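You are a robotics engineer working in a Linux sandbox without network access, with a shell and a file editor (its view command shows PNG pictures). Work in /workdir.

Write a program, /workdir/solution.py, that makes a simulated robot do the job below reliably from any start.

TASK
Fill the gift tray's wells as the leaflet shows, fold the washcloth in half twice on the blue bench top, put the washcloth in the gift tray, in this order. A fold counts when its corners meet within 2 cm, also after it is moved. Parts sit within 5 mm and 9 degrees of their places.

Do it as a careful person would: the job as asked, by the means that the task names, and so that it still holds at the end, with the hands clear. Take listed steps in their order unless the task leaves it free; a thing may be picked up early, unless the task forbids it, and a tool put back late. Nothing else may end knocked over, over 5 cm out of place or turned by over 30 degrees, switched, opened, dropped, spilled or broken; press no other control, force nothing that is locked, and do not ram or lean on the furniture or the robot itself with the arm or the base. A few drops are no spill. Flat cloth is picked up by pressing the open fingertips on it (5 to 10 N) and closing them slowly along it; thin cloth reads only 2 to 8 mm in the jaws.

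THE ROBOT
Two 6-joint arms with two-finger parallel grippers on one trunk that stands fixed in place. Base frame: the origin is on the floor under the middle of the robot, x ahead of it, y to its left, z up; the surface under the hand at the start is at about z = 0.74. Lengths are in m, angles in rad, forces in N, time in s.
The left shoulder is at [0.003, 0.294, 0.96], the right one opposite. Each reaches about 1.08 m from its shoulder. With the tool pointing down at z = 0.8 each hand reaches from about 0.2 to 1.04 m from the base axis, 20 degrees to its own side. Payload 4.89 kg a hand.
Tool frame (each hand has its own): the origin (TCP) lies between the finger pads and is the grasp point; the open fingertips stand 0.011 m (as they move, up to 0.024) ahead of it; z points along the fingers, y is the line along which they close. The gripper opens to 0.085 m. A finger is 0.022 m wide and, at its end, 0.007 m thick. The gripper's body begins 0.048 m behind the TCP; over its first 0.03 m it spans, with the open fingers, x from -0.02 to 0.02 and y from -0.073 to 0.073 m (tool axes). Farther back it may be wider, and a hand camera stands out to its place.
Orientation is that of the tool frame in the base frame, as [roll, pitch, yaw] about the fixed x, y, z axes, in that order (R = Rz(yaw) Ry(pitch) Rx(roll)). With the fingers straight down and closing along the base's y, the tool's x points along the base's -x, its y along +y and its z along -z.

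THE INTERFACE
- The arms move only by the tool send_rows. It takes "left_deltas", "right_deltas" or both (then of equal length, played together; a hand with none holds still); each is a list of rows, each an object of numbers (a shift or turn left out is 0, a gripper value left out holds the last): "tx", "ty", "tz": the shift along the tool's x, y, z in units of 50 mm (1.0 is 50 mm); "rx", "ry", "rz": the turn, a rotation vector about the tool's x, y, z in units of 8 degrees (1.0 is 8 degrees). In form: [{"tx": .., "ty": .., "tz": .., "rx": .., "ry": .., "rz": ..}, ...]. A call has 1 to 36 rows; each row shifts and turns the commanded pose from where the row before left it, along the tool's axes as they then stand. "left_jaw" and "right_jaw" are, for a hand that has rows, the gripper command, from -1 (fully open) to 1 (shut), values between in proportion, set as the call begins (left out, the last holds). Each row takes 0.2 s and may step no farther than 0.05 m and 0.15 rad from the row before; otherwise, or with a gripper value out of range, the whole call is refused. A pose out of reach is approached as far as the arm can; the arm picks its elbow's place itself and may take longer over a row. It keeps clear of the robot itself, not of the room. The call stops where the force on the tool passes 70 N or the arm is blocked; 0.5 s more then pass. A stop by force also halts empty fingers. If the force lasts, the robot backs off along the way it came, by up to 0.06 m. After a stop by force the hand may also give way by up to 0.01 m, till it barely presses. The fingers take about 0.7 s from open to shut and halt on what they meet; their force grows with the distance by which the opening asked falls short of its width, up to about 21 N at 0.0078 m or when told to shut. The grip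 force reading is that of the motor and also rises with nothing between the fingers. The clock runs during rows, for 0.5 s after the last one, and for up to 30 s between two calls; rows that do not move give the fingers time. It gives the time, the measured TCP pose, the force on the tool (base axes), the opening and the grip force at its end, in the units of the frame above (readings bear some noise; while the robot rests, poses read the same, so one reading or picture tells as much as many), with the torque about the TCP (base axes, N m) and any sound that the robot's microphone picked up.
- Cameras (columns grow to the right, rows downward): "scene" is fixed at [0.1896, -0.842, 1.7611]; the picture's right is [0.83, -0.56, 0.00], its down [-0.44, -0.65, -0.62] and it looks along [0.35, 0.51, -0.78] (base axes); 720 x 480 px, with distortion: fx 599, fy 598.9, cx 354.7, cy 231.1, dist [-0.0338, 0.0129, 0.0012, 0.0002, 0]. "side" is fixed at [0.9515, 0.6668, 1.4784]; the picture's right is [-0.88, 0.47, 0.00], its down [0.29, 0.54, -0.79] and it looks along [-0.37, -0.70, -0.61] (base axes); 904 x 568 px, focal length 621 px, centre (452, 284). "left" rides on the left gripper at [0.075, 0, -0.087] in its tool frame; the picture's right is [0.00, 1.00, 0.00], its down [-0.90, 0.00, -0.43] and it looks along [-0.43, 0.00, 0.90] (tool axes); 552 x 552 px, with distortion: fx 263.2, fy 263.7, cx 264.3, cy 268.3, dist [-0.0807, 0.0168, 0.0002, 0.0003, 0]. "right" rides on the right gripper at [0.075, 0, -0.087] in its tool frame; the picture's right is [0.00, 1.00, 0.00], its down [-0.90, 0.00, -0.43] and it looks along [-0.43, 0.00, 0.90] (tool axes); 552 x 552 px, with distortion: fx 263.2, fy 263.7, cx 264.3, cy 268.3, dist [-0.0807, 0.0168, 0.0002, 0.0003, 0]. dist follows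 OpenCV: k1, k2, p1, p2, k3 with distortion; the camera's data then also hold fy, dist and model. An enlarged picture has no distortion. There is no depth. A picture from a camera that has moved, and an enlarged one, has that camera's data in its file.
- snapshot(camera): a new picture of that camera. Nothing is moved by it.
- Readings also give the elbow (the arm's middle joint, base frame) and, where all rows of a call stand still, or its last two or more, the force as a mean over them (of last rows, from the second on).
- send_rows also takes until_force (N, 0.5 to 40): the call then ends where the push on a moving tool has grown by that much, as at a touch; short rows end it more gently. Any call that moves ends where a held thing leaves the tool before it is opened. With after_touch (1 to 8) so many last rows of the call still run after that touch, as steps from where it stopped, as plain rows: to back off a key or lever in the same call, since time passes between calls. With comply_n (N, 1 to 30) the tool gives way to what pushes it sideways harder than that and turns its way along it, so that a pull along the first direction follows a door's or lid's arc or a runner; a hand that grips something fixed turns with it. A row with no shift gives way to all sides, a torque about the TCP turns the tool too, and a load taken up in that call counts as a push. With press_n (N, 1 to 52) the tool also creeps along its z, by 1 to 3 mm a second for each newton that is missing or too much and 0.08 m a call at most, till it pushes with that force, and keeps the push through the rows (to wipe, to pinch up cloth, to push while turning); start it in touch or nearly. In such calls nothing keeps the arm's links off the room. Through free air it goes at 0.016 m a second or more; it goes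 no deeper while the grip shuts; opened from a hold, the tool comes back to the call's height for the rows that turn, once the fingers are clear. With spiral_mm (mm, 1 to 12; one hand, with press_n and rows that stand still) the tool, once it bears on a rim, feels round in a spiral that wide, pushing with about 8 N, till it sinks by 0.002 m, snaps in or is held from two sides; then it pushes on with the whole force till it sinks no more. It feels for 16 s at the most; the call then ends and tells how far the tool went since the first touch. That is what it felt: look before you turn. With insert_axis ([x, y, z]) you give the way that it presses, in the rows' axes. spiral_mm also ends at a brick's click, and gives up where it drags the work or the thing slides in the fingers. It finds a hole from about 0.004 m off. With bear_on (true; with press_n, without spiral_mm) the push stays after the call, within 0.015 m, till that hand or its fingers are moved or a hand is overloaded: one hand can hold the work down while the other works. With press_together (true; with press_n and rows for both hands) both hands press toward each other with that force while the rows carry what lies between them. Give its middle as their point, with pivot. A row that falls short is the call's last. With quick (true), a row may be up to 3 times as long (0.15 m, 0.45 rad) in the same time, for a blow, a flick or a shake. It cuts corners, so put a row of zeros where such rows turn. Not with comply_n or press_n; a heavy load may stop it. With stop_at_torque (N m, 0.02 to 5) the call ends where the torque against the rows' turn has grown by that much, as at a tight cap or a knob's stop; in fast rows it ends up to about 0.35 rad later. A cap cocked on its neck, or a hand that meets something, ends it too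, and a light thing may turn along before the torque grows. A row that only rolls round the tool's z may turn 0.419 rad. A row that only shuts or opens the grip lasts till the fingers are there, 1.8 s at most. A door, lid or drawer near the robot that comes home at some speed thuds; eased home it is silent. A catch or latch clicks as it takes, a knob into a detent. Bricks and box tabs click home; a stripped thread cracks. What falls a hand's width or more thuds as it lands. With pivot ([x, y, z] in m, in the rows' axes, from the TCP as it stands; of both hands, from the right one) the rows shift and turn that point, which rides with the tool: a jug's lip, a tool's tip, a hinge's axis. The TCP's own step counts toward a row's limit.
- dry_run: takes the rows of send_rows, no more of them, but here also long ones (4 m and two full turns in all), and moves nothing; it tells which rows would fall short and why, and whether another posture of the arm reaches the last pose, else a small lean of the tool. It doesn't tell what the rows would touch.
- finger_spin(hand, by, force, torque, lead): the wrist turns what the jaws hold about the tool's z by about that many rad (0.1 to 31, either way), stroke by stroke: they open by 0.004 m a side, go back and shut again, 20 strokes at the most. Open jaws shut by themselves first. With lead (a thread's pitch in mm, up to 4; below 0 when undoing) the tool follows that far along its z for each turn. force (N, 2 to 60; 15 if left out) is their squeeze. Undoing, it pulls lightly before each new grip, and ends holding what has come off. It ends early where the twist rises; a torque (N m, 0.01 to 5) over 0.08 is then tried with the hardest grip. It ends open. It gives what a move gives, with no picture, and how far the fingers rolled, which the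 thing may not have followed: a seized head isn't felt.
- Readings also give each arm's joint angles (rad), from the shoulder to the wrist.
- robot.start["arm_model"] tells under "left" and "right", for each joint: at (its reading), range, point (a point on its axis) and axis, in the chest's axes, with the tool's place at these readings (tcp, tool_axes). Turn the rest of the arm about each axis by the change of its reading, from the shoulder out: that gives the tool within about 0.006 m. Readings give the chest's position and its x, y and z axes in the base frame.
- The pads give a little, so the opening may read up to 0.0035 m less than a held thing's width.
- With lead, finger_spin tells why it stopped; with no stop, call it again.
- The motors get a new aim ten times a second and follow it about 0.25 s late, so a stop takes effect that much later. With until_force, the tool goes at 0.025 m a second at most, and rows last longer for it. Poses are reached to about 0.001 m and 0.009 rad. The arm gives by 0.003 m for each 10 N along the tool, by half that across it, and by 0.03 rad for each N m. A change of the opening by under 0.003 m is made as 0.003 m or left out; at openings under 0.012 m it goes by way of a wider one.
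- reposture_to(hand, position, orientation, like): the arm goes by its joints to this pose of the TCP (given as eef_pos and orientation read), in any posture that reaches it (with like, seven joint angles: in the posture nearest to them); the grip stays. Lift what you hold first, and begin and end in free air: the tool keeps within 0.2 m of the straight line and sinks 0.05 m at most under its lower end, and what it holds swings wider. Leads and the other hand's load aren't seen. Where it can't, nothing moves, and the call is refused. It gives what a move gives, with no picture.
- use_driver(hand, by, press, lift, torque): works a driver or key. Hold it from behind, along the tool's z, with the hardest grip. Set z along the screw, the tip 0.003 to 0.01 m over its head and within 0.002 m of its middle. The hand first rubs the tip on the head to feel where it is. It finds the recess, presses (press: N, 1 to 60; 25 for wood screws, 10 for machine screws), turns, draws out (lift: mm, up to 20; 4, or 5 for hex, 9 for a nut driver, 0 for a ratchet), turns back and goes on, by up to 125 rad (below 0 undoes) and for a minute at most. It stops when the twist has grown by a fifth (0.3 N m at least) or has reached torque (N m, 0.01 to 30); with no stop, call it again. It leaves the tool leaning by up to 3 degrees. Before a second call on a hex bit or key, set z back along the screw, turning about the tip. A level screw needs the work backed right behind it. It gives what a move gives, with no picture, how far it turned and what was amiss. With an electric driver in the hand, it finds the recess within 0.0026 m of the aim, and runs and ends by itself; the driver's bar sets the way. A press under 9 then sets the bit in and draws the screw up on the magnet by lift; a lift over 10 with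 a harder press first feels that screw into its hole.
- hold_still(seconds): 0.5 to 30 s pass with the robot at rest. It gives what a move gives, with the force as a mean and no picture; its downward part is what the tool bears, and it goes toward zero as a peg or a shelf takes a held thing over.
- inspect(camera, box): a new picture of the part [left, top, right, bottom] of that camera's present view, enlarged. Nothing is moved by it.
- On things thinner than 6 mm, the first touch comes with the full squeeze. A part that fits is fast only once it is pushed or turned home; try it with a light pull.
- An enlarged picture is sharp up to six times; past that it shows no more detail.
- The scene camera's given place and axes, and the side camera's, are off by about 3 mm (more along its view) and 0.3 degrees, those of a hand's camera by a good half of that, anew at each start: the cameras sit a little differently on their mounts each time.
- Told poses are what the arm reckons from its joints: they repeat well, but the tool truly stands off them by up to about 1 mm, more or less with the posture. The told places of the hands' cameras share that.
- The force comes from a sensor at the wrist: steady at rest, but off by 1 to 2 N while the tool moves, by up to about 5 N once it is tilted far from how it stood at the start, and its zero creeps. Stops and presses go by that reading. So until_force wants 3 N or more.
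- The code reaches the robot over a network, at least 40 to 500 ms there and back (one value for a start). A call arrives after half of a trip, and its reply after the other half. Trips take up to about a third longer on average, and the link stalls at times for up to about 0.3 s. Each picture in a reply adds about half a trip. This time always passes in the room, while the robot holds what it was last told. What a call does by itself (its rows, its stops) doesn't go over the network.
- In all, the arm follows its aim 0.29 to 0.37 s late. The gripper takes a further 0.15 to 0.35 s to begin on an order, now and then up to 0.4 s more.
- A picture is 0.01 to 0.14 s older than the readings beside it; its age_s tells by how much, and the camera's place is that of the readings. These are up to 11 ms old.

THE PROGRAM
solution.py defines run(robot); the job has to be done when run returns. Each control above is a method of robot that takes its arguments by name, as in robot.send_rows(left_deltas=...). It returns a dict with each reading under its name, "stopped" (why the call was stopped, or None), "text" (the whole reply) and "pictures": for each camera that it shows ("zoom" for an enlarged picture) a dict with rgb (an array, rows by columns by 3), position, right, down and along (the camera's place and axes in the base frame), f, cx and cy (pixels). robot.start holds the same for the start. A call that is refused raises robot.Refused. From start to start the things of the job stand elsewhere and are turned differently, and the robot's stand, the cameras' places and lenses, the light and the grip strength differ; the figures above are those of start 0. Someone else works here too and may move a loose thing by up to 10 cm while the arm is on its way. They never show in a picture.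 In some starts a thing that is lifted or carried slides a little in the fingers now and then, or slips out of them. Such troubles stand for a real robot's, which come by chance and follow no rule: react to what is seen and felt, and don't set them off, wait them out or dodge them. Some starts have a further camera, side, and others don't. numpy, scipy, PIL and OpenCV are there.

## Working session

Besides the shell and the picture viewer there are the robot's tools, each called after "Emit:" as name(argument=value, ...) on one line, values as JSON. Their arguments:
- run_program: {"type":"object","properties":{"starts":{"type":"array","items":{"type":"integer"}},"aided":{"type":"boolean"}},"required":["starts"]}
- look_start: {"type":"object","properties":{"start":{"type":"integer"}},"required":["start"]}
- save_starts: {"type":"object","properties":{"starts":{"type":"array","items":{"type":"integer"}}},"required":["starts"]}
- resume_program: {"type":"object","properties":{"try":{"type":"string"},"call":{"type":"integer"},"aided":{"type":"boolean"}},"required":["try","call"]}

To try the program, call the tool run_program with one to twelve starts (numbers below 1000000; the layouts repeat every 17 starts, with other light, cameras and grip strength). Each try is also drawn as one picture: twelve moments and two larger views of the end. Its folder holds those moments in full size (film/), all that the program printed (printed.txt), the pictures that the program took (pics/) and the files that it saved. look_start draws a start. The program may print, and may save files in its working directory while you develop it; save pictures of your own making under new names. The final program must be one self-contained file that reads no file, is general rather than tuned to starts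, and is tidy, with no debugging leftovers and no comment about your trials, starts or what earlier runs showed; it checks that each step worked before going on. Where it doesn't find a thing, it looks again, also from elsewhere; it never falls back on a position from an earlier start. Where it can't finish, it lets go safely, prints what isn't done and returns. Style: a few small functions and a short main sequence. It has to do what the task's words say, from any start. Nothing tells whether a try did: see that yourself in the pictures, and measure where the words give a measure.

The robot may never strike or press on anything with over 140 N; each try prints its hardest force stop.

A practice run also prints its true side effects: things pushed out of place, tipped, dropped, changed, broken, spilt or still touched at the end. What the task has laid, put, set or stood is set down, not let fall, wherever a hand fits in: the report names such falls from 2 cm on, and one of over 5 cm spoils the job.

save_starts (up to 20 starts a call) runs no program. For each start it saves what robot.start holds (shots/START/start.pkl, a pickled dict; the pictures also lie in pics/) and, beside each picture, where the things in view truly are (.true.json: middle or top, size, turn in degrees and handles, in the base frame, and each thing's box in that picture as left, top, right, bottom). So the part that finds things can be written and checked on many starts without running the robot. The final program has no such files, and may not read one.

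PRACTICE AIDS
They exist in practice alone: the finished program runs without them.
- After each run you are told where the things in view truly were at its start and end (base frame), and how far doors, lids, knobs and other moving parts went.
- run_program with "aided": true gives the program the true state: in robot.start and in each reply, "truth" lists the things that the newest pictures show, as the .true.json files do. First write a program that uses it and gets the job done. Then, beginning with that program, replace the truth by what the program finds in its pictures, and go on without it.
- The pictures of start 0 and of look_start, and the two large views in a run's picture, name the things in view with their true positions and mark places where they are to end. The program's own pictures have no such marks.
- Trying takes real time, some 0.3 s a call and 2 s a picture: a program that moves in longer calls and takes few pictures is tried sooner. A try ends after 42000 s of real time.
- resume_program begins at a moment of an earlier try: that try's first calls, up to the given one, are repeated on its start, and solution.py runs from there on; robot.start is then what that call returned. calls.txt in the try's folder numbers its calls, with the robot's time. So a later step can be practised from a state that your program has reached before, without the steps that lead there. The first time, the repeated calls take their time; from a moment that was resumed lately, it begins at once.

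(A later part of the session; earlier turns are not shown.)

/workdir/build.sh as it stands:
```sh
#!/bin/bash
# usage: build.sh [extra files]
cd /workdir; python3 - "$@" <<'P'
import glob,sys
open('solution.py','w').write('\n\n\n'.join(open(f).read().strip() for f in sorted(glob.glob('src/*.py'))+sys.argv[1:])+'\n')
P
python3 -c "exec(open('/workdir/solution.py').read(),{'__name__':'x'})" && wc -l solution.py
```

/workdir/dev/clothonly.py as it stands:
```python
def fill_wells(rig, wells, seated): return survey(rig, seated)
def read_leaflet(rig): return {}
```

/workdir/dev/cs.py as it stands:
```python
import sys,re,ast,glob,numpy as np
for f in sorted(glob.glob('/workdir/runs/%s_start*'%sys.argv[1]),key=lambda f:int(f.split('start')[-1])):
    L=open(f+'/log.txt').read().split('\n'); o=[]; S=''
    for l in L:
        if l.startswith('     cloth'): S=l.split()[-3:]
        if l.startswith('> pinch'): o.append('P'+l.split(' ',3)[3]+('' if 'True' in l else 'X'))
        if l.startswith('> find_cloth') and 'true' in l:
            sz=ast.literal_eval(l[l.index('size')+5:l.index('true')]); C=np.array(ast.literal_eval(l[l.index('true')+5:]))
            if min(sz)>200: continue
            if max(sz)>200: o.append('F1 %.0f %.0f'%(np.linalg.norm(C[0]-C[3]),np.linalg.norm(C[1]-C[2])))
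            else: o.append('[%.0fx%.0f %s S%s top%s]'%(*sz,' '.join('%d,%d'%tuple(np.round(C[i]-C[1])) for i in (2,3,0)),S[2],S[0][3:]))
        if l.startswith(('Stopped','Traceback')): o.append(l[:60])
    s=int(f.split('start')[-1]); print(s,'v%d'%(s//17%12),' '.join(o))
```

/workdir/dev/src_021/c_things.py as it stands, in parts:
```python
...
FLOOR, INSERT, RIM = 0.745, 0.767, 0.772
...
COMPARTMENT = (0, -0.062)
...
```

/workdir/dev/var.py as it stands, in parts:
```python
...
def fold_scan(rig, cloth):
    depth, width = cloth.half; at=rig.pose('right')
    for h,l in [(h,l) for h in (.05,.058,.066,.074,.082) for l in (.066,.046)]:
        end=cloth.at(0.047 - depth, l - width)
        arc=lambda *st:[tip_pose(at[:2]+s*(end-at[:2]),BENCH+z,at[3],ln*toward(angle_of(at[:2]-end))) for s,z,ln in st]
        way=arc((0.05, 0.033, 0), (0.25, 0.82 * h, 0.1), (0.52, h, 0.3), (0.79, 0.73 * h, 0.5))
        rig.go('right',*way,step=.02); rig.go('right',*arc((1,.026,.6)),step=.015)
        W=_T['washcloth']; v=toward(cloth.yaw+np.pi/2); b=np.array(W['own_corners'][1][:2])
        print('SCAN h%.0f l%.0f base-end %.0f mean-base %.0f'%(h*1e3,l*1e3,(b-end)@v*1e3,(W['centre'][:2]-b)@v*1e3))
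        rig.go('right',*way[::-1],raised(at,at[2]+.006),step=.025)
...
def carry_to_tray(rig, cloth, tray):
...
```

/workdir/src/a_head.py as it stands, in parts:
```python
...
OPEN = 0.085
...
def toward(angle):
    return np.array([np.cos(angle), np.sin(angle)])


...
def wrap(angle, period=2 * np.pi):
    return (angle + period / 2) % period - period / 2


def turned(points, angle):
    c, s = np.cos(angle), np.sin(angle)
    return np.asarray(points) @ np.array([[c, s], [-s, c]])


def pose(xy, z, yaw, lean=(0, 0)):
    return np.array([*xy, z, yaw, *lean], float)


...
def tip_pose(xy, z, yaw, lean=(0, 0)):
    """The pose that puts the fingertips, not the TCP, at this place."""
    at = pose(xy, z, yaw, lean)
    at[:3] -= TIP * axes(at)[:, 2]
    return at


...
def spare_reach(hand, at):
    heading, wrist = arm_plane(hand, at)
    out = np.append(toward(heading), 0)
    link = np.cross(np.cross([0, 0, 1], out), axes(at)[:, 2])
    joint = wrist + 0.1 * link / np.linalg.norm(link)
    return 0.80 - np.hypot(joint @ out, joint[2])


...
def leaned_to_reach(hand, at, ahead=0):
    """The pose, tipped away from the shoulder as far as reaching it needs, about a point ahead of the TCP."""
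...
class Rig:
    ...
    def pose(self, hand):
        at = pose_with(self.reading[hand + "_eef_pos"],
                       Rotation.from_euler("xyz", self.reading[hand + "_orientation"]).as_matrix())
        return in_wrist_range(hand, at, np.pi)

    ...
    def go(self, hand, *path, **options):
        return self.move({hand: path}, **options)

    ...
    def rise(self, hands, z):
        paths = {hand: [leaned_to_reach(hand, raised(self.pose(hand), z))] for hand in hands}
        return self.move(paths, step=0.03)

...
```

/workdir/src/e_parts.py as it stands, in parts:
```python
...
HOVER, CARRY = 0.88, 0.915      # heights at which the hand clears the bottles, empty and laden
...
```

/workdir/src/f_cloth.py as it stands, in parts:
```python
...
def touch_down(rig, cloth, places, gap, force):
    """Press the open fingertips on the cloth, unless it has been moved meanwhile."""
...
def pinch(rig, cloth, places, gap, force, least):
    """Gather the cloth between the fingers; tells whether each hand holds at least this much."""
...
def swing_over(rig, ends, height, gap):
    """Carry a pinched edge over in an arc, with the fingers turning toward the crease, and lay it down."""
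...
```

Emit:
run_program(starts=[2246,2274,2285,2101,2124,2125,2147,2168,2189,2196,2216,2241], aided=true)

```text
start 2246: the program ran to its end; ended at 140 s after 75 calls; force stops 0; side effects: none; picture: runs/022_start2246/film.png
truly, at the start (base frame, m): gift tray middle [0.779, -0.476, 0.756], turned 66.0 degrees; shampoo miniature middle [0.955, 0.213, 0.784], turned 68.0 degrees; cologne miniature middle [0.854, 0.271, 0.784], turned -150.0 degrees; lotion miniature middle [0.699, 0.348, 0.784], turned -135.0 degrees; bath salt jar middle [0.549, 0.31, 0.766], turned 131.0 degrees; face cream jar middle [0.774, 0.167, 0.766], turned 0.0 degrees; body scrub jar middle [0.627, 0.412, 0.766], turned -1.0 degrees; washcloth middle [0.773, -0.045, 0.743], its own corners [[0.606, 0.055, 0.743], [0.673, -0.212, 0.743], [0.943, -0.145, 0.743], [0.876, 0.124, 0.744]], 100% lying open; blue bench top top [0.83, -0.05, 0.74], turned 90.0 degrees; gift tray top [0.836, -0.501, 0.745], turned 66.0 degrees
truly, at the end (base frame, m): gift tray middle [0.779, -0.476, 0.756], turned 66.0 degrees; shampoo miniature middle [0.955, 0.213, 0.784], turned 68.0 degrees; cologne miniature middle [0.854, 0.271, 0.784], turned -150.0 degrees; lotion miniature middle [0.699, 0.348, 0.784], turned -135.0 degrees; bath salt jar middle [0.549, 0.31, 0.766], turned 131.0 degrees; face cream jar middle [0.774, 0.167, 0.766], turned 0.0 degrees; body scrub jar middle [0.627, 0.412, 0.766], turned -1.0 degrees; washcloth middle [0.828, -0.507, 0.763], its own corners [[0.754, -0.515, 0.769], [0.748, -0.525, 0.748], [0.749, -0.528, 0.755], [0.749, -0.533, 0.76]], 21% lying open; blue bench top top [0.83, -0.05, 0.74], turned 90.0 degrees; gift tray top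 [0.836, -0.501, 0.745], turned 66.0 degrees

start 2274: the program ran to its end; ended at 124 s after 67 calls; force stops 0; side effects: none; picture: runs/022_start2274/film.png
truly, at the start (base frame, m): gift tray middle [0.752, -0.517, 0.756], turned -168.0 degrees; shampoo miniature middle [0.747, 0.212, 0.784], turned -40.0 degrees; cologne miniature middle [0.855, 0.144, 0.784], turned 28.0 degrees; lotion miniature middle [0.675, 0.137, 0.784], turned 100.0 degrees; bath salt jar middle [0.574, 0.087, 0.766], turned -29.0 degrees; face cream jar middle [0.629, 0.209, 0.766], turned 112.0 degrees; body scrub jar middle [0.543, 0.257, 0.766], turned -51.0 degrees; washcloth middle [0.661, -0.12, 0.743], its own corners [[0.496, -0.014, 0.743], [0.554, -0.283, 0.743], [0.826, -0.227, 0.743], [0.769, 0.045, 0.744]], 100% lying open; blue bench top top [0.78, -0.15, 0.74], turned 90.0 degrees; gift tray top [0.739, -0.456, 0.745], turned -168.0 degrees
truly, at the end (base frame, m): gift tray middle [0.752, -0.517, 0.756], turned -168.0 degrees; shampoo miniature middle [0.747, 0.212, 0.784], turned -40.0 degrees; cologne miniature middle [0.855, 0.144, 0.784], turned 28.0 degrees; lotion miniature middle [0.675, 0.137, 0.784], turned 100.0 degrees; bath salt jar middle [0.574, 0.087, 0.766], turned -29.0 degrees; face cream jar middle [0.629, 0.209, 0.766], turned 112.0 degrees; body scrub jar middle [0.543, 0.257, 0.766], turned -51.0 degrees; washcloth middle [0.736, -0.449, 0.762], its own corners [[0.675, -0.402, 0.767], [0.656, -0.418, 0.748], [0.655, -0.407, 0.757], [0.66, -0.403, 0.761]], 24% lying open; blue bench top top [0.78, -0.15, 0.74], turned 90.0 degrees; gift tray top [0.739, -0.456, 0.745], turned -168.0 degrees

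start 2285: the program ran to its end; ended at 170 s after 82 calls; force stops 0; side effects: none; picture: runs/022_start2285/film.png
truly, at the start (base frame, m): gift tray middle [0.835, -0.302, 0.756], turned 77.0 degrees; shampoo miniature middle [0.804, 0.331, 0.784], turned -96.0 degrees; cologne miniature middle [0.844, 0.239, 0.784], turned -106.0 degrees; lotion miniature middle [0.661, 0.295, 0.784], turned -179.0 degrees; bath salt jar middle [0.688, 0.369, 0.766], turned -107.0 degrees; face cream jar middle [0.723, 0.512, 0.766], turned -85.0 degrees; body scrub jar middle [0.694, 0.439, 0.766], turned 29.0 degrees; washcloth middle [0.825, 0.083, 0.743], its own corners [[0.669, 0.199, 0.743], [0.71, -0.073, 0.743], [0.984, -0.033, 0.743], [0.942, 0.242, 0.744]], 100% lying open; blue bench top top [0.93, 0.0, 0.74], turned 90.0 degrees; gift tray top [0.896, -0.316, 0.745], turned 77.0 degrees
truly, at the end (base frame, m): gift tray middle [0.835, -0.302, 0.756], turned 77.0 degrees; shampoo miniature middle [0.804, 0.331, 0.784], turned -96.0 degrees; cologne miniature middle [0.844, 0.239, 0.784], turned -106.0 degrees; lotion miniature middle [0.661, 0.295, 0.784], turned -179.0 degrees; bath salt jar middle [0.688, 0.369, 0.766], turned -107.0 degrees; face cream jar middle [0.723, 0.512, 0.766], turned -85.0 degrees; body scrub jar middle [0.694, 0.439, 0.766], turned 29.0 degrees; washcloth middle [0.888, -0.324, 0.757], its own corners [[0.812, -0.35, 0.766], [0.811, -0.385, 0.748], [0.813, -0.385, 0.759], [0.814, -0.371, 0.766]], 28% lying open; blue bench top top [0.93, 0.0, 0.74], turned 90.0 degrees; gift tray top [0.896, -0.316, 0.745], turned 77.0 degrees

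start 2101: the program ran to its end; ended at 154 s after 75 calls; force stops 0; side effects: none; picture: runs/022_start2101/film.png
truly, at the start (base frame, m): gift tray middle [0.587, -0.38, 0.756], turned -8.0 degrees; shampoo miniature middle [0.877, 0.333, 0.784], turned -30.0 degrees; cologne miniature middle [0.728, 0.356, 0.784], turned -122.0 degrees; lotion miniature middle [0.518, 0.384, 0.784], turned 87.0 degrees; bath salt jar middle [0.816, 0.424, 0.766], turned -155.0 degrees; face cream jar middle [0.683, 0.494, 0.766], turned 22.0 degrees; body scrub jar middle [0.673, 0.246, 0.766], turned -43.0 degrees; washcloth middle [0.598, -0.007, 0.743], its own corners [[0.433, 0.096, 0.743], [0.495, -0.172, 0.743], [0.766, -0.111, 0.743], [0.704, 0.16, 0.744]], 100% lying open; blue bench top top [0.73, 0.0, 0.74], turned 90.0 degrees; gift tray top [0.578, -0.442, 0.745], turned -8.0 degrees; leaflet middle [0.883, 0.017, 0.873], turned -89.0 degrees
truly, at the end (base frame, m): gift tray middle [0.587, -0.38, 0.756], turned -8.0 degrees; shampoo miniature middle [0.877, 0.333, 0.784], turned -30.0 degrees; cologne miniature middle [0.728, 0.356, 0.784], turned -122.0 degrees; lotion miniature middle [0.518, 0.384, 0.784], turned 87.0 degrees; bath salt jar middle [0.816, 0.424, 0.766], turned -155.0 degrees; face cream jar middle [0.683, 0.494, 0.766], turned 22.0 degrees; body scrub jar middle [0.673, 0.246, 0.766], turned -43.0 degrees; washcloth middle [0.58, -0.448, 0.757], its own corners [[0.598, -0.523, 0.767], [0.645, -0.523, 0.748], [0.645, -0.523, 0.761], [0.619, -0.523, 0.761]], 28% lying open; blue bench top top [0.73, 0.0, 0.74], turned 90.0 degrees; gift tray top [0.578, -0.442, 0.745], turned -8.0 degrees

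start 2124: the program ran to its end; ended at 157 s after 75 calls; force stops 0; side effects: none; picture: runs/022_start2124/film.png
truly, at the start (base frame, m): gift tray middle [0.788, -0.347, 0.756], turned -49.0 degrees; shampoo miniature middle [0.78, 0.277, 0.784], turned 165.0 degrees; cologne miniature middle [0.588, 0.336, 0.784], turned -143.0 degrees; lotion miniature middle [0.608, 0.485, 0.784], turned 52.0 degrees; bath salt jar middle [0.699, 0.426, 0.766], turned 80.0 degrees; face cream jar middle [0.792, 0.413, 0.766], turned 43.0 degrees; body scrub jar middle [0.903, 0.329, 0.766], turned -131.0 degrees; washcloth middle [0.784, 0.036, 0.743], its own corners [[0.621, 0.142, 0.743], [0.678, -0.127, 0.743], [0.95, -0.071, 0.743], [0.893, 0.201, 0.744]], 100% lying open; blue bench top top [0.88, 0.05, 0.74], turned 90.0 degrees; gift tray top [0.741, -0.388, 0.745], turned -49.0 degrees
truly, at the end (base frame, m): gift tray middle [0.788, -0.347, 0.756], turned -49.0 degrees; shampoo miniature middle [0.78, 0.277, 0.784], turned 165.0 degrees; cologne miniature middle [0.588, 0.336, 0.784], turned -143.0 degrees; lotion miniature middle [0.608, 0.485, 0.784], turned 52.0 degrees; bath salt jar middle [0.699, 0.426, 0.766], turned 80.0 degrees; face cream jar middle [0.792, 0.413, 0.766], turned 43.0 degrees; body scrub jar middle [0.903, 0.329, 0.766], turned -131.0 degrees; washcloth middle [0.739, -0.396, 0.764], its own corners [[0.722, -0.473, 0.766], [0.748, -0.482, 0.748], [0.745, -0.484, 0.757], [0.731, -0.482, 0.76]], 23% lying open; blue bench top top [0.88, 0.05, 0.74], turned 90.0 degrees; gift tray top [0.741, -0.388, 0.745], turned -49.0 degrees

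start 2125: the program ran to its end; ended at 136 s after 67 calls; force stops 0; side effects: none; picture: runs/022_start2125/film.png
truly, at the start (base frame, m): gift tray middle [0.673, -0.572, 0.756], turned 25.0 degrees; shampoo miniature middle [0.632, 0.351, 0.784], turned -135.0 degrees; cologne miniature middle [0.771, 0.072, 0.756], turned -7.0 degrees; lotion miniature middle [0.497, 0.083, 0.784], turned -68.0 degrees; bath salt jar middle [0.648, 0.069, 0.766], turned 149.0 degrees; face cream jar middle [0.722, 0.238, 0.766], turned -10.0 degrees; body scrub jar middle [0.675, 0.134, 0.766], turned 168.0 degrees; washcloth middle [0.643, -0.131, 0.743], its own corners [[0.495, -0.004, 0.743], [0.516, -0.278, 0.743], [0.793, -0.258, 0.743], [0.772, 0.018, 0.744]], 100% lying open; blue bench top top [0.73, -0.15, 0.74], turned 90.0 degrees; gift tray top [0.699, -0.628, 0.745], turned 25.0 degrees; leaflet middle [0.938, -0.033, 0.873], turned -92.0 degrees
truly, at the end (base frame, m): gift tray middle [0.673, -0.572, 0.756], turned 25.0 degrees; shampoo miniature middle [0.632, 0.351, 0.784], turned -135.0 degrees; cologne miniature middle [0.771, 0.072, 0.756], turned -7.0 degrees; lotion miniature middle [0.497, 0.083, 0.784], turned -68.0 degrees; bath salt jar middle [0.648, 0.069, 0.766], turned 149.0 degrees; face cream jar middle [0.722, 0.238, 0.766], turned -10.0 degrees; body scrub jar middle [0.675, 0.134, 0.766], turned 168.0 degrees; washcloth middle [0.693, -0.626, 0.758], its own corners [[0.625, -0.585, 0.765], [0.6, -0.606, 0.748], [0.599, -0.605, 0.758], [0.607, -0.597, 0.764]], 27% lying open; blue bench top top [0.73, -0.15, 0.74], turned 90.0 degrees; gift tray top [0.699, -0.628, 0.745], turned 25.0 degrees

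start 2147: the program ran to its end; ended at 138 s after 71 calls; force stops 0; side effects: none; picture: runs/022_start2147/film.png
truly, at the start (base frame, m): gift tray middle [0.721, -0.317, 0.756], turned 160.0 degrees; shampoo miniature middle [0.721, 0.446, 0.784], turned -158.0 degrees; cologne miniature middle [0.555, 0.502, 0.784], turned 98.0 degrees; lotion miniature middle [0.519, 0.376, 0.784], turned 71.0 degrees; bath salt jar middle [0.761, 0.519, 0.766], turned 39.0 degrees; face cream jar middle [0.777, 0.375, 0.766], turned -28.0 degrees; body scrub jar middle [0.667, 0.299, 0.766], turned -84.0 degrees; washcloth middle [0.731, 0.076, 0.743], its own corners [[0.584, 0.204, 0.743], [0.603, -0.071, 0.743], [0.88, -0.053, 0.743], [0.862, 0.224, 0.744]], 100% lying open; blue bench top top [0.83, 0.05, 0.74], turned 90.0 degrees; gift tray top [0.742, -0.258, 0.745], turned 160.0 degrees; leaflet middle [1.038, -0.029, 0.873], turned -89.0 degrees
truly, at the end (base frame, m): gift tray middle [0.721, -0.317, 0.756], turned 160.0 degrees; shampoo miniature middle [0.721, 0.446, 0.784], turned -158.0 degrees; cologne miniature middle [0.555, 0.502, 0.784], turned 98.0 degrees; lotion miniature middle [0.519, 0.376, 0.784], turned 71.0 degrees; bath salt jar middle [0.761, 0.519, 0.766], turned 39.0 degrees; face cream jar middle [0.777, 0.375, 0.766], turned -28.0 degrees; body scrub jar middle [0.667, 0.299, 0.766], turned -84.0 degrees; washcloth middle [0.746, -0.267, 0.756], its own corners [[0.763, -0.341, 0.765], [0.802, -0.351, 0.748], [0.802, -0.35, 0.758], [0.78, -0.345, 0.76]], 28% lying open; blue bench top top [0.83, 0.05, 0.74], turned 90.0 degrees; gift tray top [0.742, -0.258, 0.745], turned 160.0 degrees

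start 2168: the program ran to its end; ended at 139 s after 67 calls; force stops 0; side effects: none; picture: runs/022_start2168/film.png
truly, at the start (base frame, m): gift tray middle [0.777, -0.426, 0.756], turned 157.0 degrees; shampoo miniature middle [0.754, 0.16, 0.784], turned -80.0 degrees; cologne miniature middle [0.655, 0.146, 0.784], turned -110.0 degrees; lotion miniature middle [0.75, 0.28, 0.784], turned 57.0 degrees; bath salt jar middle [0.828, 0.28, 0.766], turned -17.0 degrees; face cream jar middle [0.631, 0.215, 0.766], turned 175.0 degrees; body scrub jar middle [0.573, 0.426, 0.766], turned 56.0 degrees; washcloth middle [0.71, -0.02, 0.743], its own corners [[0.546, 0.085, 0.743], [0.604, -0.184, 0.743], [0.876, -0.127, 0.743], [0.819, 0.145, 0.744]], 100% lying open; blue bench top top [0.83, -0.05, 0.74], turned 90.0 degrees; gift tray top [0.802, -0.368, 0.745], turned 157.0 degrees
truly, at the end (base frame, m): gift tray middle [0.777, -0.426, 0.756], turned 157.0 degrees; shampoo miniature middle [0.754, 0.16, 0.784], turned -80.0 degrees; cologne miniature middle [0.655, 0.146, 0.784], turned -110.0 degrees; lotion miniature middle [0.75, 0.28, 0.784], turned 57.0 degrees; bath salt jar middle [0.828, 0.28, 0.766], turned -17.0 degrees; face cream jar middle [0.631, 0.215, 0.766], turned 175.0 degrees; body scrub jar middle [0.573, 0.426, 0.766], turned 56.0 degrees; washcloth middle [0.801, -0.375, 0.763], its own corners [[0.819, -0.448, 0.774], [0.84, -0.456, 0.748], [0.841, -0.456, 0.755], [0.834, -0.453, 0.761]], 23% lying open; blue bench top top [0.83, -0.05, 0.74], turned 90.0 degrees; gift tray top [0.802, -0.368, 0.745], turned 157.0 degrees

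start 2189: the program ran to its end; ended at 211 s after 114 calls; force stops 0; side effects: none; picture: runs/022_start2189/film.png
truly, at the start (base frame, m): gift tray middle [0.752, -0.517, 0.756], turned -168.0 degrees; shampoo miniature middle [0.747, 0.212, 0.784], turned -40.0 degrees; cologne miniature middle [0.855, 0.144, 0.784], turned 28.0 degrees; lotion miniature middle [0.675, 0.137, 0.784], turned 100.0 degrees; bath salt jar middle [0.574, 0.087, 0.766], turned -29.0 degrees; face cream jar middle [0.629, 0.209, 0.766], turned 112.0 degrees; body scrub jar middle [0.543, 0.257, 0.766], turned -51.0 degrees; washcloth middle [0.661, -0.12, 0.743], its own corners [[0.496, -0.014, 0.743], [0.554, -0.283, 0.743], [0.826, -0.227, 0.743], [0.769, 0.045, 0.744]], 100% lying open; blue bench top top [0.78, -0.15, 0.74], turned 90.0 degrees; gift tray top [0.739, -0.456, 0.745], turned -168.0 degrees
truly, at the end (base frame, m): gift tray middle [0.752, -0.517, 0.756], turned -168.0 degrees; shampoo miniature middle [0.747, 0.212, 0.784], turned -40.0 degrees; cologne miniature middle [0.855, 0.144, 0.784], turned 28.0 degrees; lotion miniature middle [0.675, 0.137, 0.784], turned 100.0 degrees; bath salt jar middle [0.574, 0.087, 0.766], turned -29.0 degrees; face cream jar middle [0.629, 0.209, 0.766], turned 112.0 degrees; body scrub jar middle [0.543, 0.257, 0.766], turned -51.0 degrees; washcloth middle [0.592, -0.171, 0.752], its own corners [[0.484, -0.121, 0.744], [0.543, -0.266, 0.743], [0.544, -0.261, 0.758], [0.568, -0.271, 0.758]], 35% lying open; blue bench top top [0.78, -0.15, 0.74], turned 90.0 degrees; gift tray top [0.739, -0.456, 0.745], turned -168.0 degrees

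start 2196: the program ran to its end; ended at 214 s after 114 calls; force stops 0; side effects: none; picture: runs/022_start2196/film.png
truly, at the start (base frame, m): gift tray middle [0.762, -0.426, 0.756], turned 42.0 degrees; shampoo miniature middle [0.946, 0.25, 0.784], turned 91.0 degrees; cologne miniature middle [0.695, 0.367, 0.784], turned -143.0 degrees; lotion miniature middle [0.68, 0.201, 0.784], turned 59.0 degrees; bath salt jar middle [0.617, 0.42, 0.766], turned 10.0 degrees; face cream jar middle [0.741, 0.289, 0.766], turned -21.0 degrees; body scrub jar middle [0.883, 0.451, 0.766], turned 89.0 degrees; washcloth middle [0.746, 0.0, 0.743], its own corners [[0.593, 0.12, 0.743], [0.626, -0.153, 0.743], [0.901, -0.121, 0.743], [0.869, 0.154, 0.744]], 100% lying open; blue bench top top [0.88, 0.0, 0.74], turned 90.0 degrees; gift tray top [0.804, -0.472, 0.745], turned 42.0 degrees
truly, at the end (base frame, m): gift tray middle [0.762, -0.426, 0.756], turned 42.0 degrees; shampoo miniature middle [0.946, 0.25, 0.784], turned 91.0 degrees; cologne miniature middle [0.695, 0.367, 0.784], turned -143.0 degrees; lotion miniature middle [0.68, 0.201, 0.784], turned 59.0 degrees; bath salt jar middle [0.617, 0.42, 0.766], turned 10.0 degrees; face cream jar middle [0.741, 0.289, 0.766], turned -21.0 degrees; body scrub jar middle [0.883, 0.451, 0.766], turned 89.0 degrees; washcloth middle [0.676, -0.042, 0.751], its own corners [[0.575, 0.038, 0.744], [0.618, -0.131, 0.743], [0.621, -0.136, 0.755], [0.634, -0.135, 0.757]], 37% lying open; blue bench top top [0.88, 0.0, 0.74], turned 90.0 degrees; gift tray top [0.804, -0.472, 0.745], turned 42.0 degrees

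start 2216: the program ran to its end; ended at 197 s after 82 calls; force stops 0; side effects: none; picture: runs/022_start2216/film.png
truly, at the start (base frame, m): gift tray middle [0.799, -0.457, 0.756], turned 30.0 degrees; shampoo miniature middle [0.809, 0.126, 0.784], turned -178.0 degrees; cologne miniature middle [0.814, 0.288, 0.784], turned 95.0 degrees; lotion miniature middle [0.911, 0.268, 0.784], turned -105.0 degrees; bath salt jar middle [0.822, 0.43, 0.766], turned -20.0 degrees; face cream jar middle [0.831, 0.227, 0.766], turned 171.0 degrees; body scrub jar middle [0.643, 0.107, 0.766], turned 123.0 degrees; washcloth middle [0.811, -0.07, 0.743], its own corners [[0.646, 0.036, 0.743], [0.704, -0.233, 0.743], [0.976, -0.177, 0.743], [0.919, 0.095, 0.744]], 100% lying open; blue bench top top [0.93, -0.1, 0.74], turned 90.0 degrees; gift tray top [0.831, -0.511, 0.745], turned 30.0 degrees
truly, at the end (base frame, m): gift tray middle [0.799, -0.457, 0.756], turned 30.0 degrees; shampoo miniature middle [0.809, 0.126, 0.784], turned -178.0 degrees; cologne miniature middle [0.814, 0.288, 0.784], turned 95.0 degrees; lotion miniature middle [0.911, 0.268, 0.784], turned -105.0 degrees; bath salt jar middle [0.822, 0.43, 0.766], turned -20.0 degrees; face cream jar middle [0.831, 0.227, 0.766], turned 171.0 degrees; body scrub jar middle [0.643, 0.107, 0.766], turned 123.0 degrees; washcloth middle [0.683, -0.069, 0.754], its own corners [[0.678, 0.058, 0.743], [0.607, -0.15, 0.743], [0.609, -0.147, 0.757], [0.645, -0.155, 0.782]], 33% lying open; blue bench top top [0.93, -0.1, 0.74], turned 90.0 degrees; gift tray top [0.831, -0.511, 0.745], turned 30.0 degrees

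start 2241: the program ran to its end; ended at 184 s after 74 calls; force stops 0; side effects: none; picture: runs/022_start2241/film.png
truly, at the start (base frame, m): gift tray middle [0.76, -0.403, 0.756], turned 143.0 degrees; shampoo miniature middle [0.617, 0.394, 0.784], turned 83.0 degrees; cologne miniature middle [0.852, 0.345, 0.784], turned -88.0 degrees; lotion miniature middle [0.957, 0.147, 0.784], turned -55.0 degrees; bath salt jar middle [0.785, 0.18, 0.766], turned 62.0 degrees; face cream jar middle [0.62, 0.162, 0.766], turned 1.0 degrees; body scrub jar middle [0.644, 0.261, 0.766], turned 109.0 degrees; washcloth middle [0.712, -0.013, 0.743], its own corners [[0.549, 0.093, 0.743], [0.606, -0.176, 0.743], [0.878, -0.12, 0.743], [0.821, 0.152, 0.744]], 100% lying open; blue bench top top [0.88, -0.05, 0.74], turned 90.0 degrees; gift tray top [0.798, -0.354, 0.745], turned 143.0 degrees
truly, at the end (base frame, m): gift tray middle [0.76, -0.403, 0.756], turned 143.0 degrees; shampoo miniature middle [0.617, 0.394, 0.784], turned 83.0 degrees; cologne miniature middle [0.852, 0.345, 0.784], turned -88.0 degrees; lotion miniature middle [0.957, 0.147, 0.784], turned -55.0 degrees; bath salt jar middle [0.785, 0.18, 0.766], turned 62.0 degrees; face cream jar middle [0.62, 0.162, 0.766], turned 1.0 degrees; body scrub jar middle [0.644, 0.261, 0.766], turned 109.0 degrees; washcloth middle [0.65, -0.059, 0.752], its own corners [[0.593, 0.046, 0.746], [0.603, -0.155, 0.743], [0.605, -0.156, 0.756], [0.614, -0.157, 0.762]], 32% lying open; blue bench top top [0.88, -0.05, 0.74], turned 90.0 degrees; gift tray top [0.798, -0.354, 0.745], turned 143.0 degrees
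```

```bash
cd /workdir; python3 dev/cs.py 022; for s in 2189 2196 2216 2241; do echo $s $(grep -a SCAN runs/022_start$s/log.txt | sed 's/SCAN //; s/base-end //; s/mean-base //; s/$/;/'); done
```

```text
2101 v3 P[4.0, 4.0] F1 12 9 P[9.9] [136x153 3,-8 -2,18 3,31 S39 top68] P[15.6] [156x143 0,0 -25,-6 -46,-11 S47 top76] Stopped: the washcloth's folds have shifted. Not done: put i
2124 v4 P[4.0, 4.3] F1 9 9 P[10.1] [137x139 4,-6 -1,1 0,11 S18 top7] P[19.1] [144x130 -4,0 -13,11 -14,24 S28 top87]
2125 v5 P[4.0, 4.0] F1 13 7 P[8.7] [136x141 0,-5 -2,6 0,18 S23 top73] P[17.0] [149x145 0,1 10,5 32,7 S33 top75]
2147 v6 P[4.3, 4.3] F1 13 8 P[10.9] [136x152 4,-5 -3,19 0,33 S39 top68] P[20.1] [159x142 0,1 -23,-1 -40,-2 S40 top75] Stopped: the washcloth's folds have shifted. Not done: put i
2168 v7 P[4.1, 4.3] F1 12 8 P[10.5] [136x143 2,-6 -1,7 2,19 S25 top72] P[20.5] [128x142 1,0 -7,1 -22,1 S23 top92]
2189 v8 P[4.4, 4.4] F1 10 7 P[9.6] Stopped: can't make out the washcloth. Not done: fold the wa
2196 v9 P[3.9, 3.9] F1 12 8 P[10.5] Stopped: can't make out the washcloth. Not done: fold the wa
2216 v10 P[4.1, 4.1] F1 4 5 P[8.8] F1 216 4 [133x198 2,3 38,-1 50,214 S220 top89] Stopped: the washcloth lies crooked. Not done: fold the wash
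2241 v11 P[4.1, 4.1] F1 13 9 P[9.6] [133x178 2,-1 10,-4 25,200 S204 top89] [133x177 2,-1 10,-4 24,200 S204 top89] Stopped: the washcloth lies crooked. Not done: fold the wash
2246 v0 P[4.5, 4.5] F1 7 7 P[9.1] [136x139 2,-4 2,-8 3,8 S16 top68] P[19.5] [140x117 2,-2 4,-7 2,11 S19 top94] Stopped: the washcloth's folds have shifted. Not done: put i
2274 v1 P[3.9, 3.9] F1 11 5 P[9.6] [136x139 0,-3 -3,2 1,13 S16 top69] P[19.2] [140x141 2,11 8,13 22,11 S25 top86]
2285 v2 P[4.5, 6.1] F1 8 6 P[9.9] [136x142 3,-4 1,8 2,21 S25 top73] P[20.3] [145x148 2,0 0,14 -7,34 S35 top74]
2189 h50 l66 -84 89; h50 l46 -48 70; h58 l66 -53 71; h58 l46 -44 66; h66 l66 -40 76; h66 l46 -18 70; h74 l66 -38 81; h74 l46 -19 74; h82 l66 -39 81; h82 l46 -21 73;
2196 h50 l66 -73 83; h50 l46 -42 67; h58 l66 -40 64; h58 l46 -21 55; h66 l66 -38 83; h66 l46 -16 74; h74 l66 -35 82; h74 l46 -15 72; h82 l66 -35 81; h82 l46 -15 72;
2216 h50 l66 -86 91; h50 l46 -39 63; h58 l66 -47 67; h58 l46 -34 60; h66 l66 -43 64; h66 l46 -33 61; h74 l66 -43 69; h74 l46 -19 58; h82 l66 -33 79; h82 l46 -11 68;
2241 h50 l66 -72 81; h50 l46 -40 66; h58 l66 -46 69; h58 l46 -23 60; h66 l66 -40 85; h66 l46 -20 75; h74 l66 -39 84; h74 l46 -19 76; h82 l66 -37 85; h82 l46 -18 75;
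```

```bash
cd /workdir; cat > dev/ct.py <<'E'
import sys,re,ast,numpy as np
for d in sys.argv[1:]:
    L=open('/workdir/runs/%s/log.txt'%d).read().split('\n'); o=[]
    for i,l in enumerate(L):
        m=re.search(r'carry_to_tray(\S*) (\d+) .*r (\[.*?\]) g(\S+) F(\[.*?\])',l)
        if not m: continue
        c=next(x for x in L[i:i+4] if x.startswith('     cloth')); C=np.array(ast.literal_eval(c[11:c.index(']]')+2]),float)
        o.append((m[1].split('/')[-1][:3],ast.literal_eval(m[3]),float(m[4]),ast.literal_eval(m[5])[2],C,c.split()[-3]))
    k=max(i for i,x in enumerate(o) if x[0]=='pin'); print('==',d)
    for i,(n,p,g,F,C,top) in enumerate(o):
        j=1 if i<=k+1 else -1; ref=o[j]; w=np.array(ref[1][:2])*1e3-ref[4][1,:2]
        a=np.arctan2(w[1],w[0])+np.arctan2(35,60); v=np.array([np.cos(a),np.sin(a)]); u=np.array([v[1],-v[0]])
        if i in (1,k,k+1) or i>k+2: print(' ',n,'z%.0f g%.0f F%d'%(p[2]*1e3-740,g,F),'b%.0f'%((C[1,:2]-np.array(p[:2])*1e3)@v),' '.join('%d,%d'%((C[q]-C[1])[:2]@u,(C[q]-C[1])[:2]@v) for q in (2,3,0)),'t'+top[3:],end=';')
    print()
E
python3 dev/ct.py 022_start2246 022_start2274 022_start2124 022_start2168 021_start2006 021_start2012 021_start2020
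```

```text
== 022_start2246
  tou z44 g85 F0 b-57 1,-4 2,-8 2,7 t68;  pin z37 g20 F11 b-27 0,-4 6,-8 4,5 t87;   z244 g18 F-1 b-12 1,-12 3,-17 6,-9 t95;   z73 g18 F0 b-35 1,-8 1,-10 3,7 t25;   z51 g18 F6 b-31 2,-2 5,-5 1,11 t01;   z50 g18 F10 b-32 2,-2 7,-6 2,11 t99;  spr z46 g31 F8 b-38 2,-2 5,-5 2,13 t97;  spr z40 g46 F9 b-43 2,-2 6,-5 3,14 t95;  spr z34 g60 F9 b-50 1,-1 5,-3 2,17 t89;  spr z30 g74 F8 b-52 2,0 6,-3 2,18 t88;  spr z24 g86 F7 b-55 3,-1 6,-4 4,18 t88;   z172 g85 F0 b-57 2,-2 4,-6 0,11 t94;
== 022_start2274
  tou z43 g78 F1 b-58 0,-3 -2,1 0,13 t69;  pin z38 g19 F11 b-25 0,-2 -1,0 4,4 t87;   z246 g18 F0 b-2 -2,-11 -3,-17 7,-19 t97;   z73 g16 F2 b-20 -3,-8 -3,-7 8,-3 t25;   z51 g16 F7 b-22 -4,1 -5,5 2,7 t03;   z49 g16 F11 b-23 -4,1 -4,6 3,8 t01;  spr z45 g30 F8 b-33 -5,1 -5,7 1,13 t99;  spr z40 g46 F10 b-40 -5,1 -7,8 0,15 t93;  spr z36 g60 F11 b-49 -6,3 -6,10 0,19 t87;  spr z33 g73 F9 b-54 -7,3 -7,10 0,21 t87;  spr z28 g87 F9 b-56 -7,4 -7,9 0,21 t88;   z113 g85 F0 b-64 -10,3 -12,9 -7,23 t86;
== 022_start2124
  tou z43 g85 F0 b-59 3,-6 0,1 0,11 t7;  pin z37 g19 F10 b-22 2,-5 -1,0 1,4 t9;   z245 g18 F-2 b-4 2,-13 -1,-15 3,-16 t97;   z73 g18 F2 b-24 0,-8 0,-3 9,2 t28;   z51 g17 F5 b-24 -2,0 -3,7 3,11 t03;   z48 g18 F15 b-24 -2,0 -4,6 3,12 t;  spr z43 g31 F12 b-29 -2,0 -4,6 2,11 t96;  spr z38 g46 F12 b-34 -3,1 -4,7 0,14 t93;  spr z34 g62 F13 b-39 -2,0 -3,8 0,17 t91;  spr z31 g74 F9 b-43 -2,0 -4,9 1,18 t9;  spr z25 g88 F10 b-52 -2,0 -4,11 0,22 t89;   z120 g85 F-1 b-66 -3,1 -10,13 -8,26 t87;
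== 022_start2168
  tou z43 g85 F1 b-63 2,-5 -2,7 0,19 t72;  pin z34 g20 F11 b-34 2,-5 0,2 6,6 t86;   z245 g20 F-1 b-18 2,-12 2,-11 13,-11 t97;   z73 g18 F-1 b-39 2,-8 4,0 16,9 t29;   z50 g18 F3 b-31 0,-3 3,2 12,5 t02;   z47 g18 F10 b-32 0,-3 3,2 12,6 t;  spr z41 g30 F7 b-37 0,-1 4,2 10,9 t99;  spr z37 g46 F11 b-43 0,-2 1,3 3,13 t97;  spr z33 g61 F9 b-51 0,-1 1,4 0,17 t94;  spr z29 g74 F9 b-57 1,-1 1,5 0,20 t91;  spr z24 g86 F8 b-62 1,-1 2,5 -3,26 t89;   z171 g85 F0 b-67 0,0 0,6 -1,22 t92;
== 021_start2006
  tou z43 g70 F0 b-54 1,-2 -2,-2 1,5 t68;  pin z37 g18 F10 b-29 0,-2 0,-3 10,0 t83;   z246 g18 F-1 b-19 1,-9 -1,-13 9,-10 t94;   z74 g17 F1 b-31 -1,-3 -4,-5 9,0 t23;   z50 g17 F6 b-29 -3,3 -6,2 2,7 t97;   z50 g17 F6 b-29 -4,4 -6,2 2,7 t97;  let z47 g30 F4 b-32 -4,2 -7,0 0,5 t95;  let z44 g49 F3 b-41 -4,2 -8,-1 0,5 t9;  let z40 g67 F3 b-51 -4,3 -8,-1 -2,7 t82;  let z35 g85 F2 b-58 -5,2 -9,0 -4,9 t81;  let z175 g85 F-1 b-61 -7,2 -12,1 -9,14 t83;
== 021_start2012
  tou z42 g70 F0 b-54 2,-4 1,-5 2,5 t68;  pin z36 g18 F11 b-30 2,-3 4,-5 9,1 t84;   z246 g17 F0 b-20 3,-9 4,-13 13,-9 t94;   z73 g16 F0 b-31 1,-8 3,-10 14,1 t22;   z50 g16 F4 b-31 -4,2 -3,0 3,12 t98;   z49 g16 F6 b-31 -4,2 -3,0 4,12 t97;  let z46 g30 F4 b-33 -3,0 -2,-4 4,7 t94;  let z42 g49 F3 b-40 -5,0 -3,-4 1,6 t9;  let z38 g67 F3 b-50 -4,0 -3,-4 2,6 t82;  let z32 g85 F2 b-57 -4,-1 -2,-4 0,7 t81;  let z174 g85 F0 b-59 -6,-1 -5,-3 -4,10 t82;
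== 021_start2020
  tou z43 g70 F1 b-53 2,-6 0,-6 3,4 t7;  pin z37 g17 F12 b-27 2,-6 2,-6 12,0 t85;   z246 g16 F0 b-21 4,-8 3,-13 15,-7 t94;   z73 g16 F0 b-38 1,-5 4,-5 15,4 t23;   z52 g16 F8 b-26 1,-3 4,-5 14,0 t;   z53 g16 F7 b-26 2,-4 4,-6 15,0 t;  let z50 g30 F4 b-35 2,-3 4,-4 12,3 t96;  let z45 g48 F2 b-42 2,-3 4,-5 11,4 t9;  let z40 g67 F2 b-54 1,-2 3,-3 9,7 t9;  let z34 g85 F2 b-64 1,-2 4,-4 8,7 t9;  let z174 g85 F0 b-67 1,-2 4,-4 8,6 t93;
```

```bash
cd /workdir; for r in $(ls runs | cut -d_ -f1 | sort -u); do d=$(ls -d runs/${r}_* | head -1); n=$(ls -d runs/${r}_* | wc -l); echo "== $r n=$n"; [ $((10#$r)) -ge 15 ] && [ $((10#$r)) -le 20 ] && grep -a -A3 "^_V=\|^P *=" $d/solution.py | grep -a "dict(" | cut -c1-330; done | tail -24; ls dev | tr '\n' ' '
```

```text
== 004 n=1
== 005 n=1
== 006 n=2
== 007 n=6
== 008 n=10
== 009 n=10
== 010 n=6
== 011 n=12
== 012 n=12
== 013 n=12
== 014 n=6
== 015 n=8
== 016 n=12
P = dict(G=0.065, lat=0.035, fl=0.02, tilt=0.1, to=0.065, of=7, F=10)
_V=[dict(),dict(to=.085),dict(to=.085,of=11),dict(fl=.027,to=.085),
 dict(G=.075,fl=.018,to=.085),dict(G=.075,fl=.018,to=.085,of=11,tilt=0),dict(G=.085,fl=.018,to=.085,tilt=0),dict(G=.085,fl=.018,to=.085,of=11,lat=.05,tilt=0),
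 dict(tilt=0,to=.085,F=13),dict(tilt=0,to=.08,lat=.025),dict(G=.075,fl=.018,to=.085,lat=.025,tilt=0),dict(G=.075,fl=.025,to=.085,lat=.05,tilt=0)]
== 020 n=12
P = dict(G=0.065, lat=0.035, fl=0.02, tilt=0.1, to=0.085, of=7, F=10, d1=0.011, G1=0.03, l1=0.035, h2=0.068, l2=0.057, u2=0.047)
_V=[dict(scan=.03),dict(scan=.036),dict(scan=.042),dict(scan=.036,st=.08),
 dict(h2=.068,l2=.047),dict(h2=.08,l2=.057),dict(h2=.08,l2=.047),dict(h2=.092,l2=.052),
 dict(h2=.056,l2=.047,G1=.036,d1=.013,l1=.04,fl=.027),dict(h2=.08,l2=.052,G1=.036,d1=.013,l1=.04,G=.07,fl=.024),dict(h2=.068,l2=.04,d1=.009,of=4),dict(h2=.092,l2=.06,d1=.009,G=.06,fl=.024)]
== 021 n=12
== 022 n=12
batch.sh cl.py clothonly.py cs.py ct.py d1.py data.py e1.py e10.py e2.py e3.py e4.py e5.py e6.py e7.py e8.py e9.py f2.py folds.py hook.py last.sh lay.py layouts.png lib0.py m.png mont.py pj.py pk.py scenes0.png scenes1.png scenes2.png src_020 src_021 t1.py t10.py t11.py t12.py t13.py t14.py t15.py t2.py t20.py t21.py t22.py t23.py t24.py t25.py t3.py t4.py t5.py t6.py t7.py t8.py t9.py v1.py var.py vis0.py ws.py zs.py 
```

```bash
cd /workdir; for f in e5 e6 e7 e8 e9 e10; do echo "== $f"; grep -a -i "lay\|trans\|tray\|^#\|VAR\|V *=" dev/$f.py | cut -c1-260 | head -8; done; python3 dev/cs.py 016 | sed 's/P\[[0-9., ]*\]X* F1 [0-9]* [0-9]* //' | cut -c1-170
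```

```text
== e5
    tray=[t for t in b.truth if t['name']=='gift tray' and 'top' in t][0]
    dy=(np.radians(tray['yaw'])-yaw+np.pi/4)%(np.pi/2)-np.pi/4
    Q=down(yaw+turn+dy); T=np.array(tray['top'])+Rot.from_euler('z',dy).apply(sh)
V=[ (dict(G=.03,d=.022,ins=.02,land=.032), dict(), dict(G=.06,turn=0,off=(0,0))),
== e6
    tray=[t for t in b.truth if t['name']=='gift tray' and 'top' in t][0]
    dy=(np.radians(tray['yaw'])-yaw+np.pi/4)%(np.pi/2)-np.pi/4
    Q=down(yaw+turn+dy); T=np.array(tray['top'])+a2*(Lb-0.07+0.005)+Z.apply(lat*n)
V=[ (dict(skew=.01), dict(), dict(G=.06,side='spine',e=.033)),
== e7
    tray=[t for t in b.truth if t['name']=='gift tray' and 'top' in t][0]
    dy=(np.radians(tray['yaw'])-yaw+np.pi/4)%(np.pi/2)-np.pi/4
    Q=down(yaw+turn+dy); T=np.array(tray['top'])+a2*(0.075-e-0.002)+Z.apply(lat*n)
    print('off centre',np.round((np.array(b.thing('washcloth')['centre'])-tray['top'])@np.array([u2,v2]).T,3))
V=[ (dict(), dict(), dict(G=.06,side='spine',e=.036,pat=1)),
== e8
    tray=[t for t in b.truth if t['name']=='gift tray' and 'top' in t][0]
    dy=(np.radians(tray['yaw'])+np.pi/4)%(np.pi/2)-np.pi/4
    T=at(np.array(tray['top'])-u2*(0.072-0.03)+v2*(lat-0.07),0.745+0.008+zend)
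    b.go(h,(p+0.015*UP-0.008*u2,QQ),(p+0.05*UP-0.035*u2,QQ),step=0.01); b.go(h,(at(tray['top'],0.9),down(np.pi/2+dy))); local(b,'END',c,u2,v2,o); b.snap(h)
    print('off centre',np.round((np.array(b.thing('washcloth')['centre'])-tray['top'])@np.array([u2,v2]).T,3))
V=[ (dict(), F2, dict()),
== e9
    tray=[t for t in b.truth if t['name']=='gift tray' and 'top' in t][0]
    tyaw=np.radians(tray['yaw'])+(np.pi/4 if diag else 0)
    Q=down(ty+dy); T=np.array(tray['top'])+a2*(half-e+fwd)+Z.apply(lat*n)
    b.go(h,(at(T,0.84),b.pose(h)[1]),(at(tray['top'],0.88),Q),step=0.03); local(b,'END',c,u2,v2,o); b.snap(h)
    print('off centre',np.round((np.array(b.thing('washcloth')['centre'])-tray['top'])@np.array([u2,v2]).T,3))
V=[ dict(G=.07,side='spine',e=.045,lat=.02,way=W3),
== e10
    tray=[t for t in b.truth if t['name']=='gift tray' and 'top' in t][0]
    tyaw=np.radians(tray['yaw'])+(np.pi/4 if diag else 0)
    Q=down(ty+dy); T=np.array(tray['top'])+a2*(half-e+0.008)+Z.apply(lat*n)
    b.go(h,(at(T,0.84),Q),(at(tray['top'],0.88),Q),step=0.03); local(b,'END',c,u2,v2,o); b.snap(h)
V=[ dict(G=.06,side='oc',fl=.03),
205 v0 P[10.4] [138x140 -3,-6 -2,-9 11,3 S17 top72] P[19.2] [145x138 -3,1 -1,0 12,13 S19 top8]
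224 v1 P[10.5] [135x139 4,-9 0,-7 5,2 S11 top7] P[16.7] [142x141 2,-2 -2,-3 4,10 S14 top75]
242 v2 P[8.8] [138x140 -3,-6 -2,-6 12,7 S20 top73] P[15.6] [144x142 -4,0 -2,0 12,15 S22 top77]
263 v3 
282 v4 P[10.8] [139x140 -3,-8 -4,-8 13,0 S19 top71] P[19.2] [138x143 3,-19 1,-17 -8,0 S22 top83]
300 v5 P[9.5] [135x140 2,-8 1,-10 13,2 S17 top7] P[17.3] [141x137 2,-13 3,-15 16,-2 S18 top82]
321 v6 P[9.6] [135x140 2,-8 0,-7 2,3 S11 top68] P[20.5] [118x143 0,-3 -1,-7 -11,-6 S13 top96]
324 v7 P[8.9] [137x140 3,-7 -2,-7 1,6 S13 top7] P[18.4] [146x103 2,-4 -2,-7 -1,3 S10 top96]
343 v8 P[9.2] [137x139 3,-6 -4,-4 0,7 S14 top69] P[16.0] [136x142 0,1 1,7 18,5 S19 top83]
361 v9 P[9.7] [136x138 2,-7 -4,-3 1,3 S10 top7] P[65.5]X [136x137 2,-8 -4,-2 -1,6 S14 top71] P[19.1] [143x140 -4,1 -11,9 -8,18 S20 top77]
382 v10 P[11.5] [136x139 -1,-7 -1,-7 9,3 S14 top69] P[22.4] [140x139 2,-2 1,-3 -14,5 S17 top84]
402 v11 P[9.2] [136x139 2,-7 -1,-6 3,5 S12 top68] P[16.8] [142x118 -2,1 -2,0 3,11 S12 top88]
```

```bash
cd /workdir; cat > dev/var.py <<'E'
import os as _o
P=dict(h2=.067,l2=.06,G=.07,fl=.021,lat=.035,F=10,of=8,a1=1,a2=1,to=.08,tilt=.1)
_V=[dict(),dict(to=.085,of=11),dict(a1=0),dict(a2=0,to=.085),
    dict(G=.078,to=.085),dict(G=.078,to=.085,of=11),dict(G=.078,fl=.016,to=.085),dict(G=.078,to=.085,lat=.045),
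    dict(G=.085,to=.085),dict(G=.085,to=.085,of=11,tilt=0),dict(G=.085,to=.085,a2=1.5),dict(G=.078,to=.085,a1=1.4,a2=1.4)]
try: P.update(_V[int(_o.getcwd().split('start')[-1])//17%len(_V)])
except ValueError: pass
def fold_to_the_right(rig, cloth):
    depth, width = cloth.half
    if pinch(rig, cloth, {"right": pose(cloth.at(0.05 - depth, width - 0.028), 0.776, cloth.yaw)}, 0.05, 10, 0.005):
        swing_over(rig, {"right": cloth.at(0.047 - depth, P['l2'] - width)}, P['h2'], 0.05)
    return cloth.at(0, -0.06)
def stroke(rig,a,b,way,force):
    at=rig.pose('right')
    for g in np.linspace(a,b,int(abs(a-b)/.012)+2)[1:]:
        rig.go('right',pose(at[:2]+way*(a-g)/2,rig.pose('right')[2],at[3],at[4:]),gap=g,still=1,press_n=force)
def carry_to_tray(rig, cloth, tray):
    gap=P['G']; inset=P['fl']+gap/2; hanging=0.14-inset-(gap-0.016)/2; left=toward(cloth.yaw + np.pi / 2)
    grip = (P['lat'], inset) - cloth.half
    touch_down(rig, cloth, {"right": tip_pose(cloth.at(*grip), 0.76, cloth.yaw, P['tilt'] * left)}, gap, P['F'])
    stroke(rig,gap,.018,P['a1']*left,P['F']); rig.grip(['right'],0,still=2,press_n=P['F']); print('> pinch True [%.1f]'%(rig.gap('right')*1e3))
    here=rig.pose('right')[:2]
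    rig.go("right", *(pose(here + share * hanging * left, 0.78 + z, cloth.yaw)
                      for share, z in ((0.2, 0.6 * hanging), (0.6, hanging), (0.7, 0.21))), step=0.025)
    def laying(yaw):
        end, back = tray.at(COMPARTMENT) + turned(grip + (0, 0.004+P['a2']*(gap-.018)/2), yaw), toward(yaw + np.pi / 2)
        return [tip_pose(end + share * hanging * back, FLOOR + z, yaw, -lean * back) for share, z, lean in (
            (1.1, 0.22, 0.25), (1.1, hanging + 0.02, 0.25), (0.6, 0.55 * hanging + 0.02, 0.5),
            (0.2, 0.053, 0.5), (0, 0.048, 0.5), (0, 0.03, 0.4), (0, 0.02, 0))]
    path = max((laying(tray.yaw + turn) for turn in (-np.pi / 2, np.pi / 2)),
               key=lambda path: min(min(spare_reach("right", at), 0.01) - 0.003 * abs(wrap(at[3])) for at in path))
    rig.go("right", leaned_to_reach("right", path[0]), step=0.035)
    rig.go("right", *path[1:5], step=0.015)
    rig.go("right", *path[5:], step=0.008)
    rig.grip(["right"], None, still=4, press_n=P['of'])
    stroke(rig,.018,P['to'],P['a2']*toward(path[-1][3]+np.pi/2),P['of']); rig.rise(['right'],CARRY); rig.grip(['right'],OPEN)
    return tray.at(COMPARTMENT)
E
python3 - <<'E'
print([next(s for s in range(2300,3000) if s%17==lay and s//17%12==v) for v,lay in enumerate([13,3,7,10,16,0,5,9,13,2,6,14])])
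E
./build.sh dev/clothonly.py dev/var.py dev/hook.py
```

```text
[2461, 2468, 2489, 2305, 2328, 2329, 2351, 2372, 2393, 2399, 2420, 2445]
1120 solution.py
```

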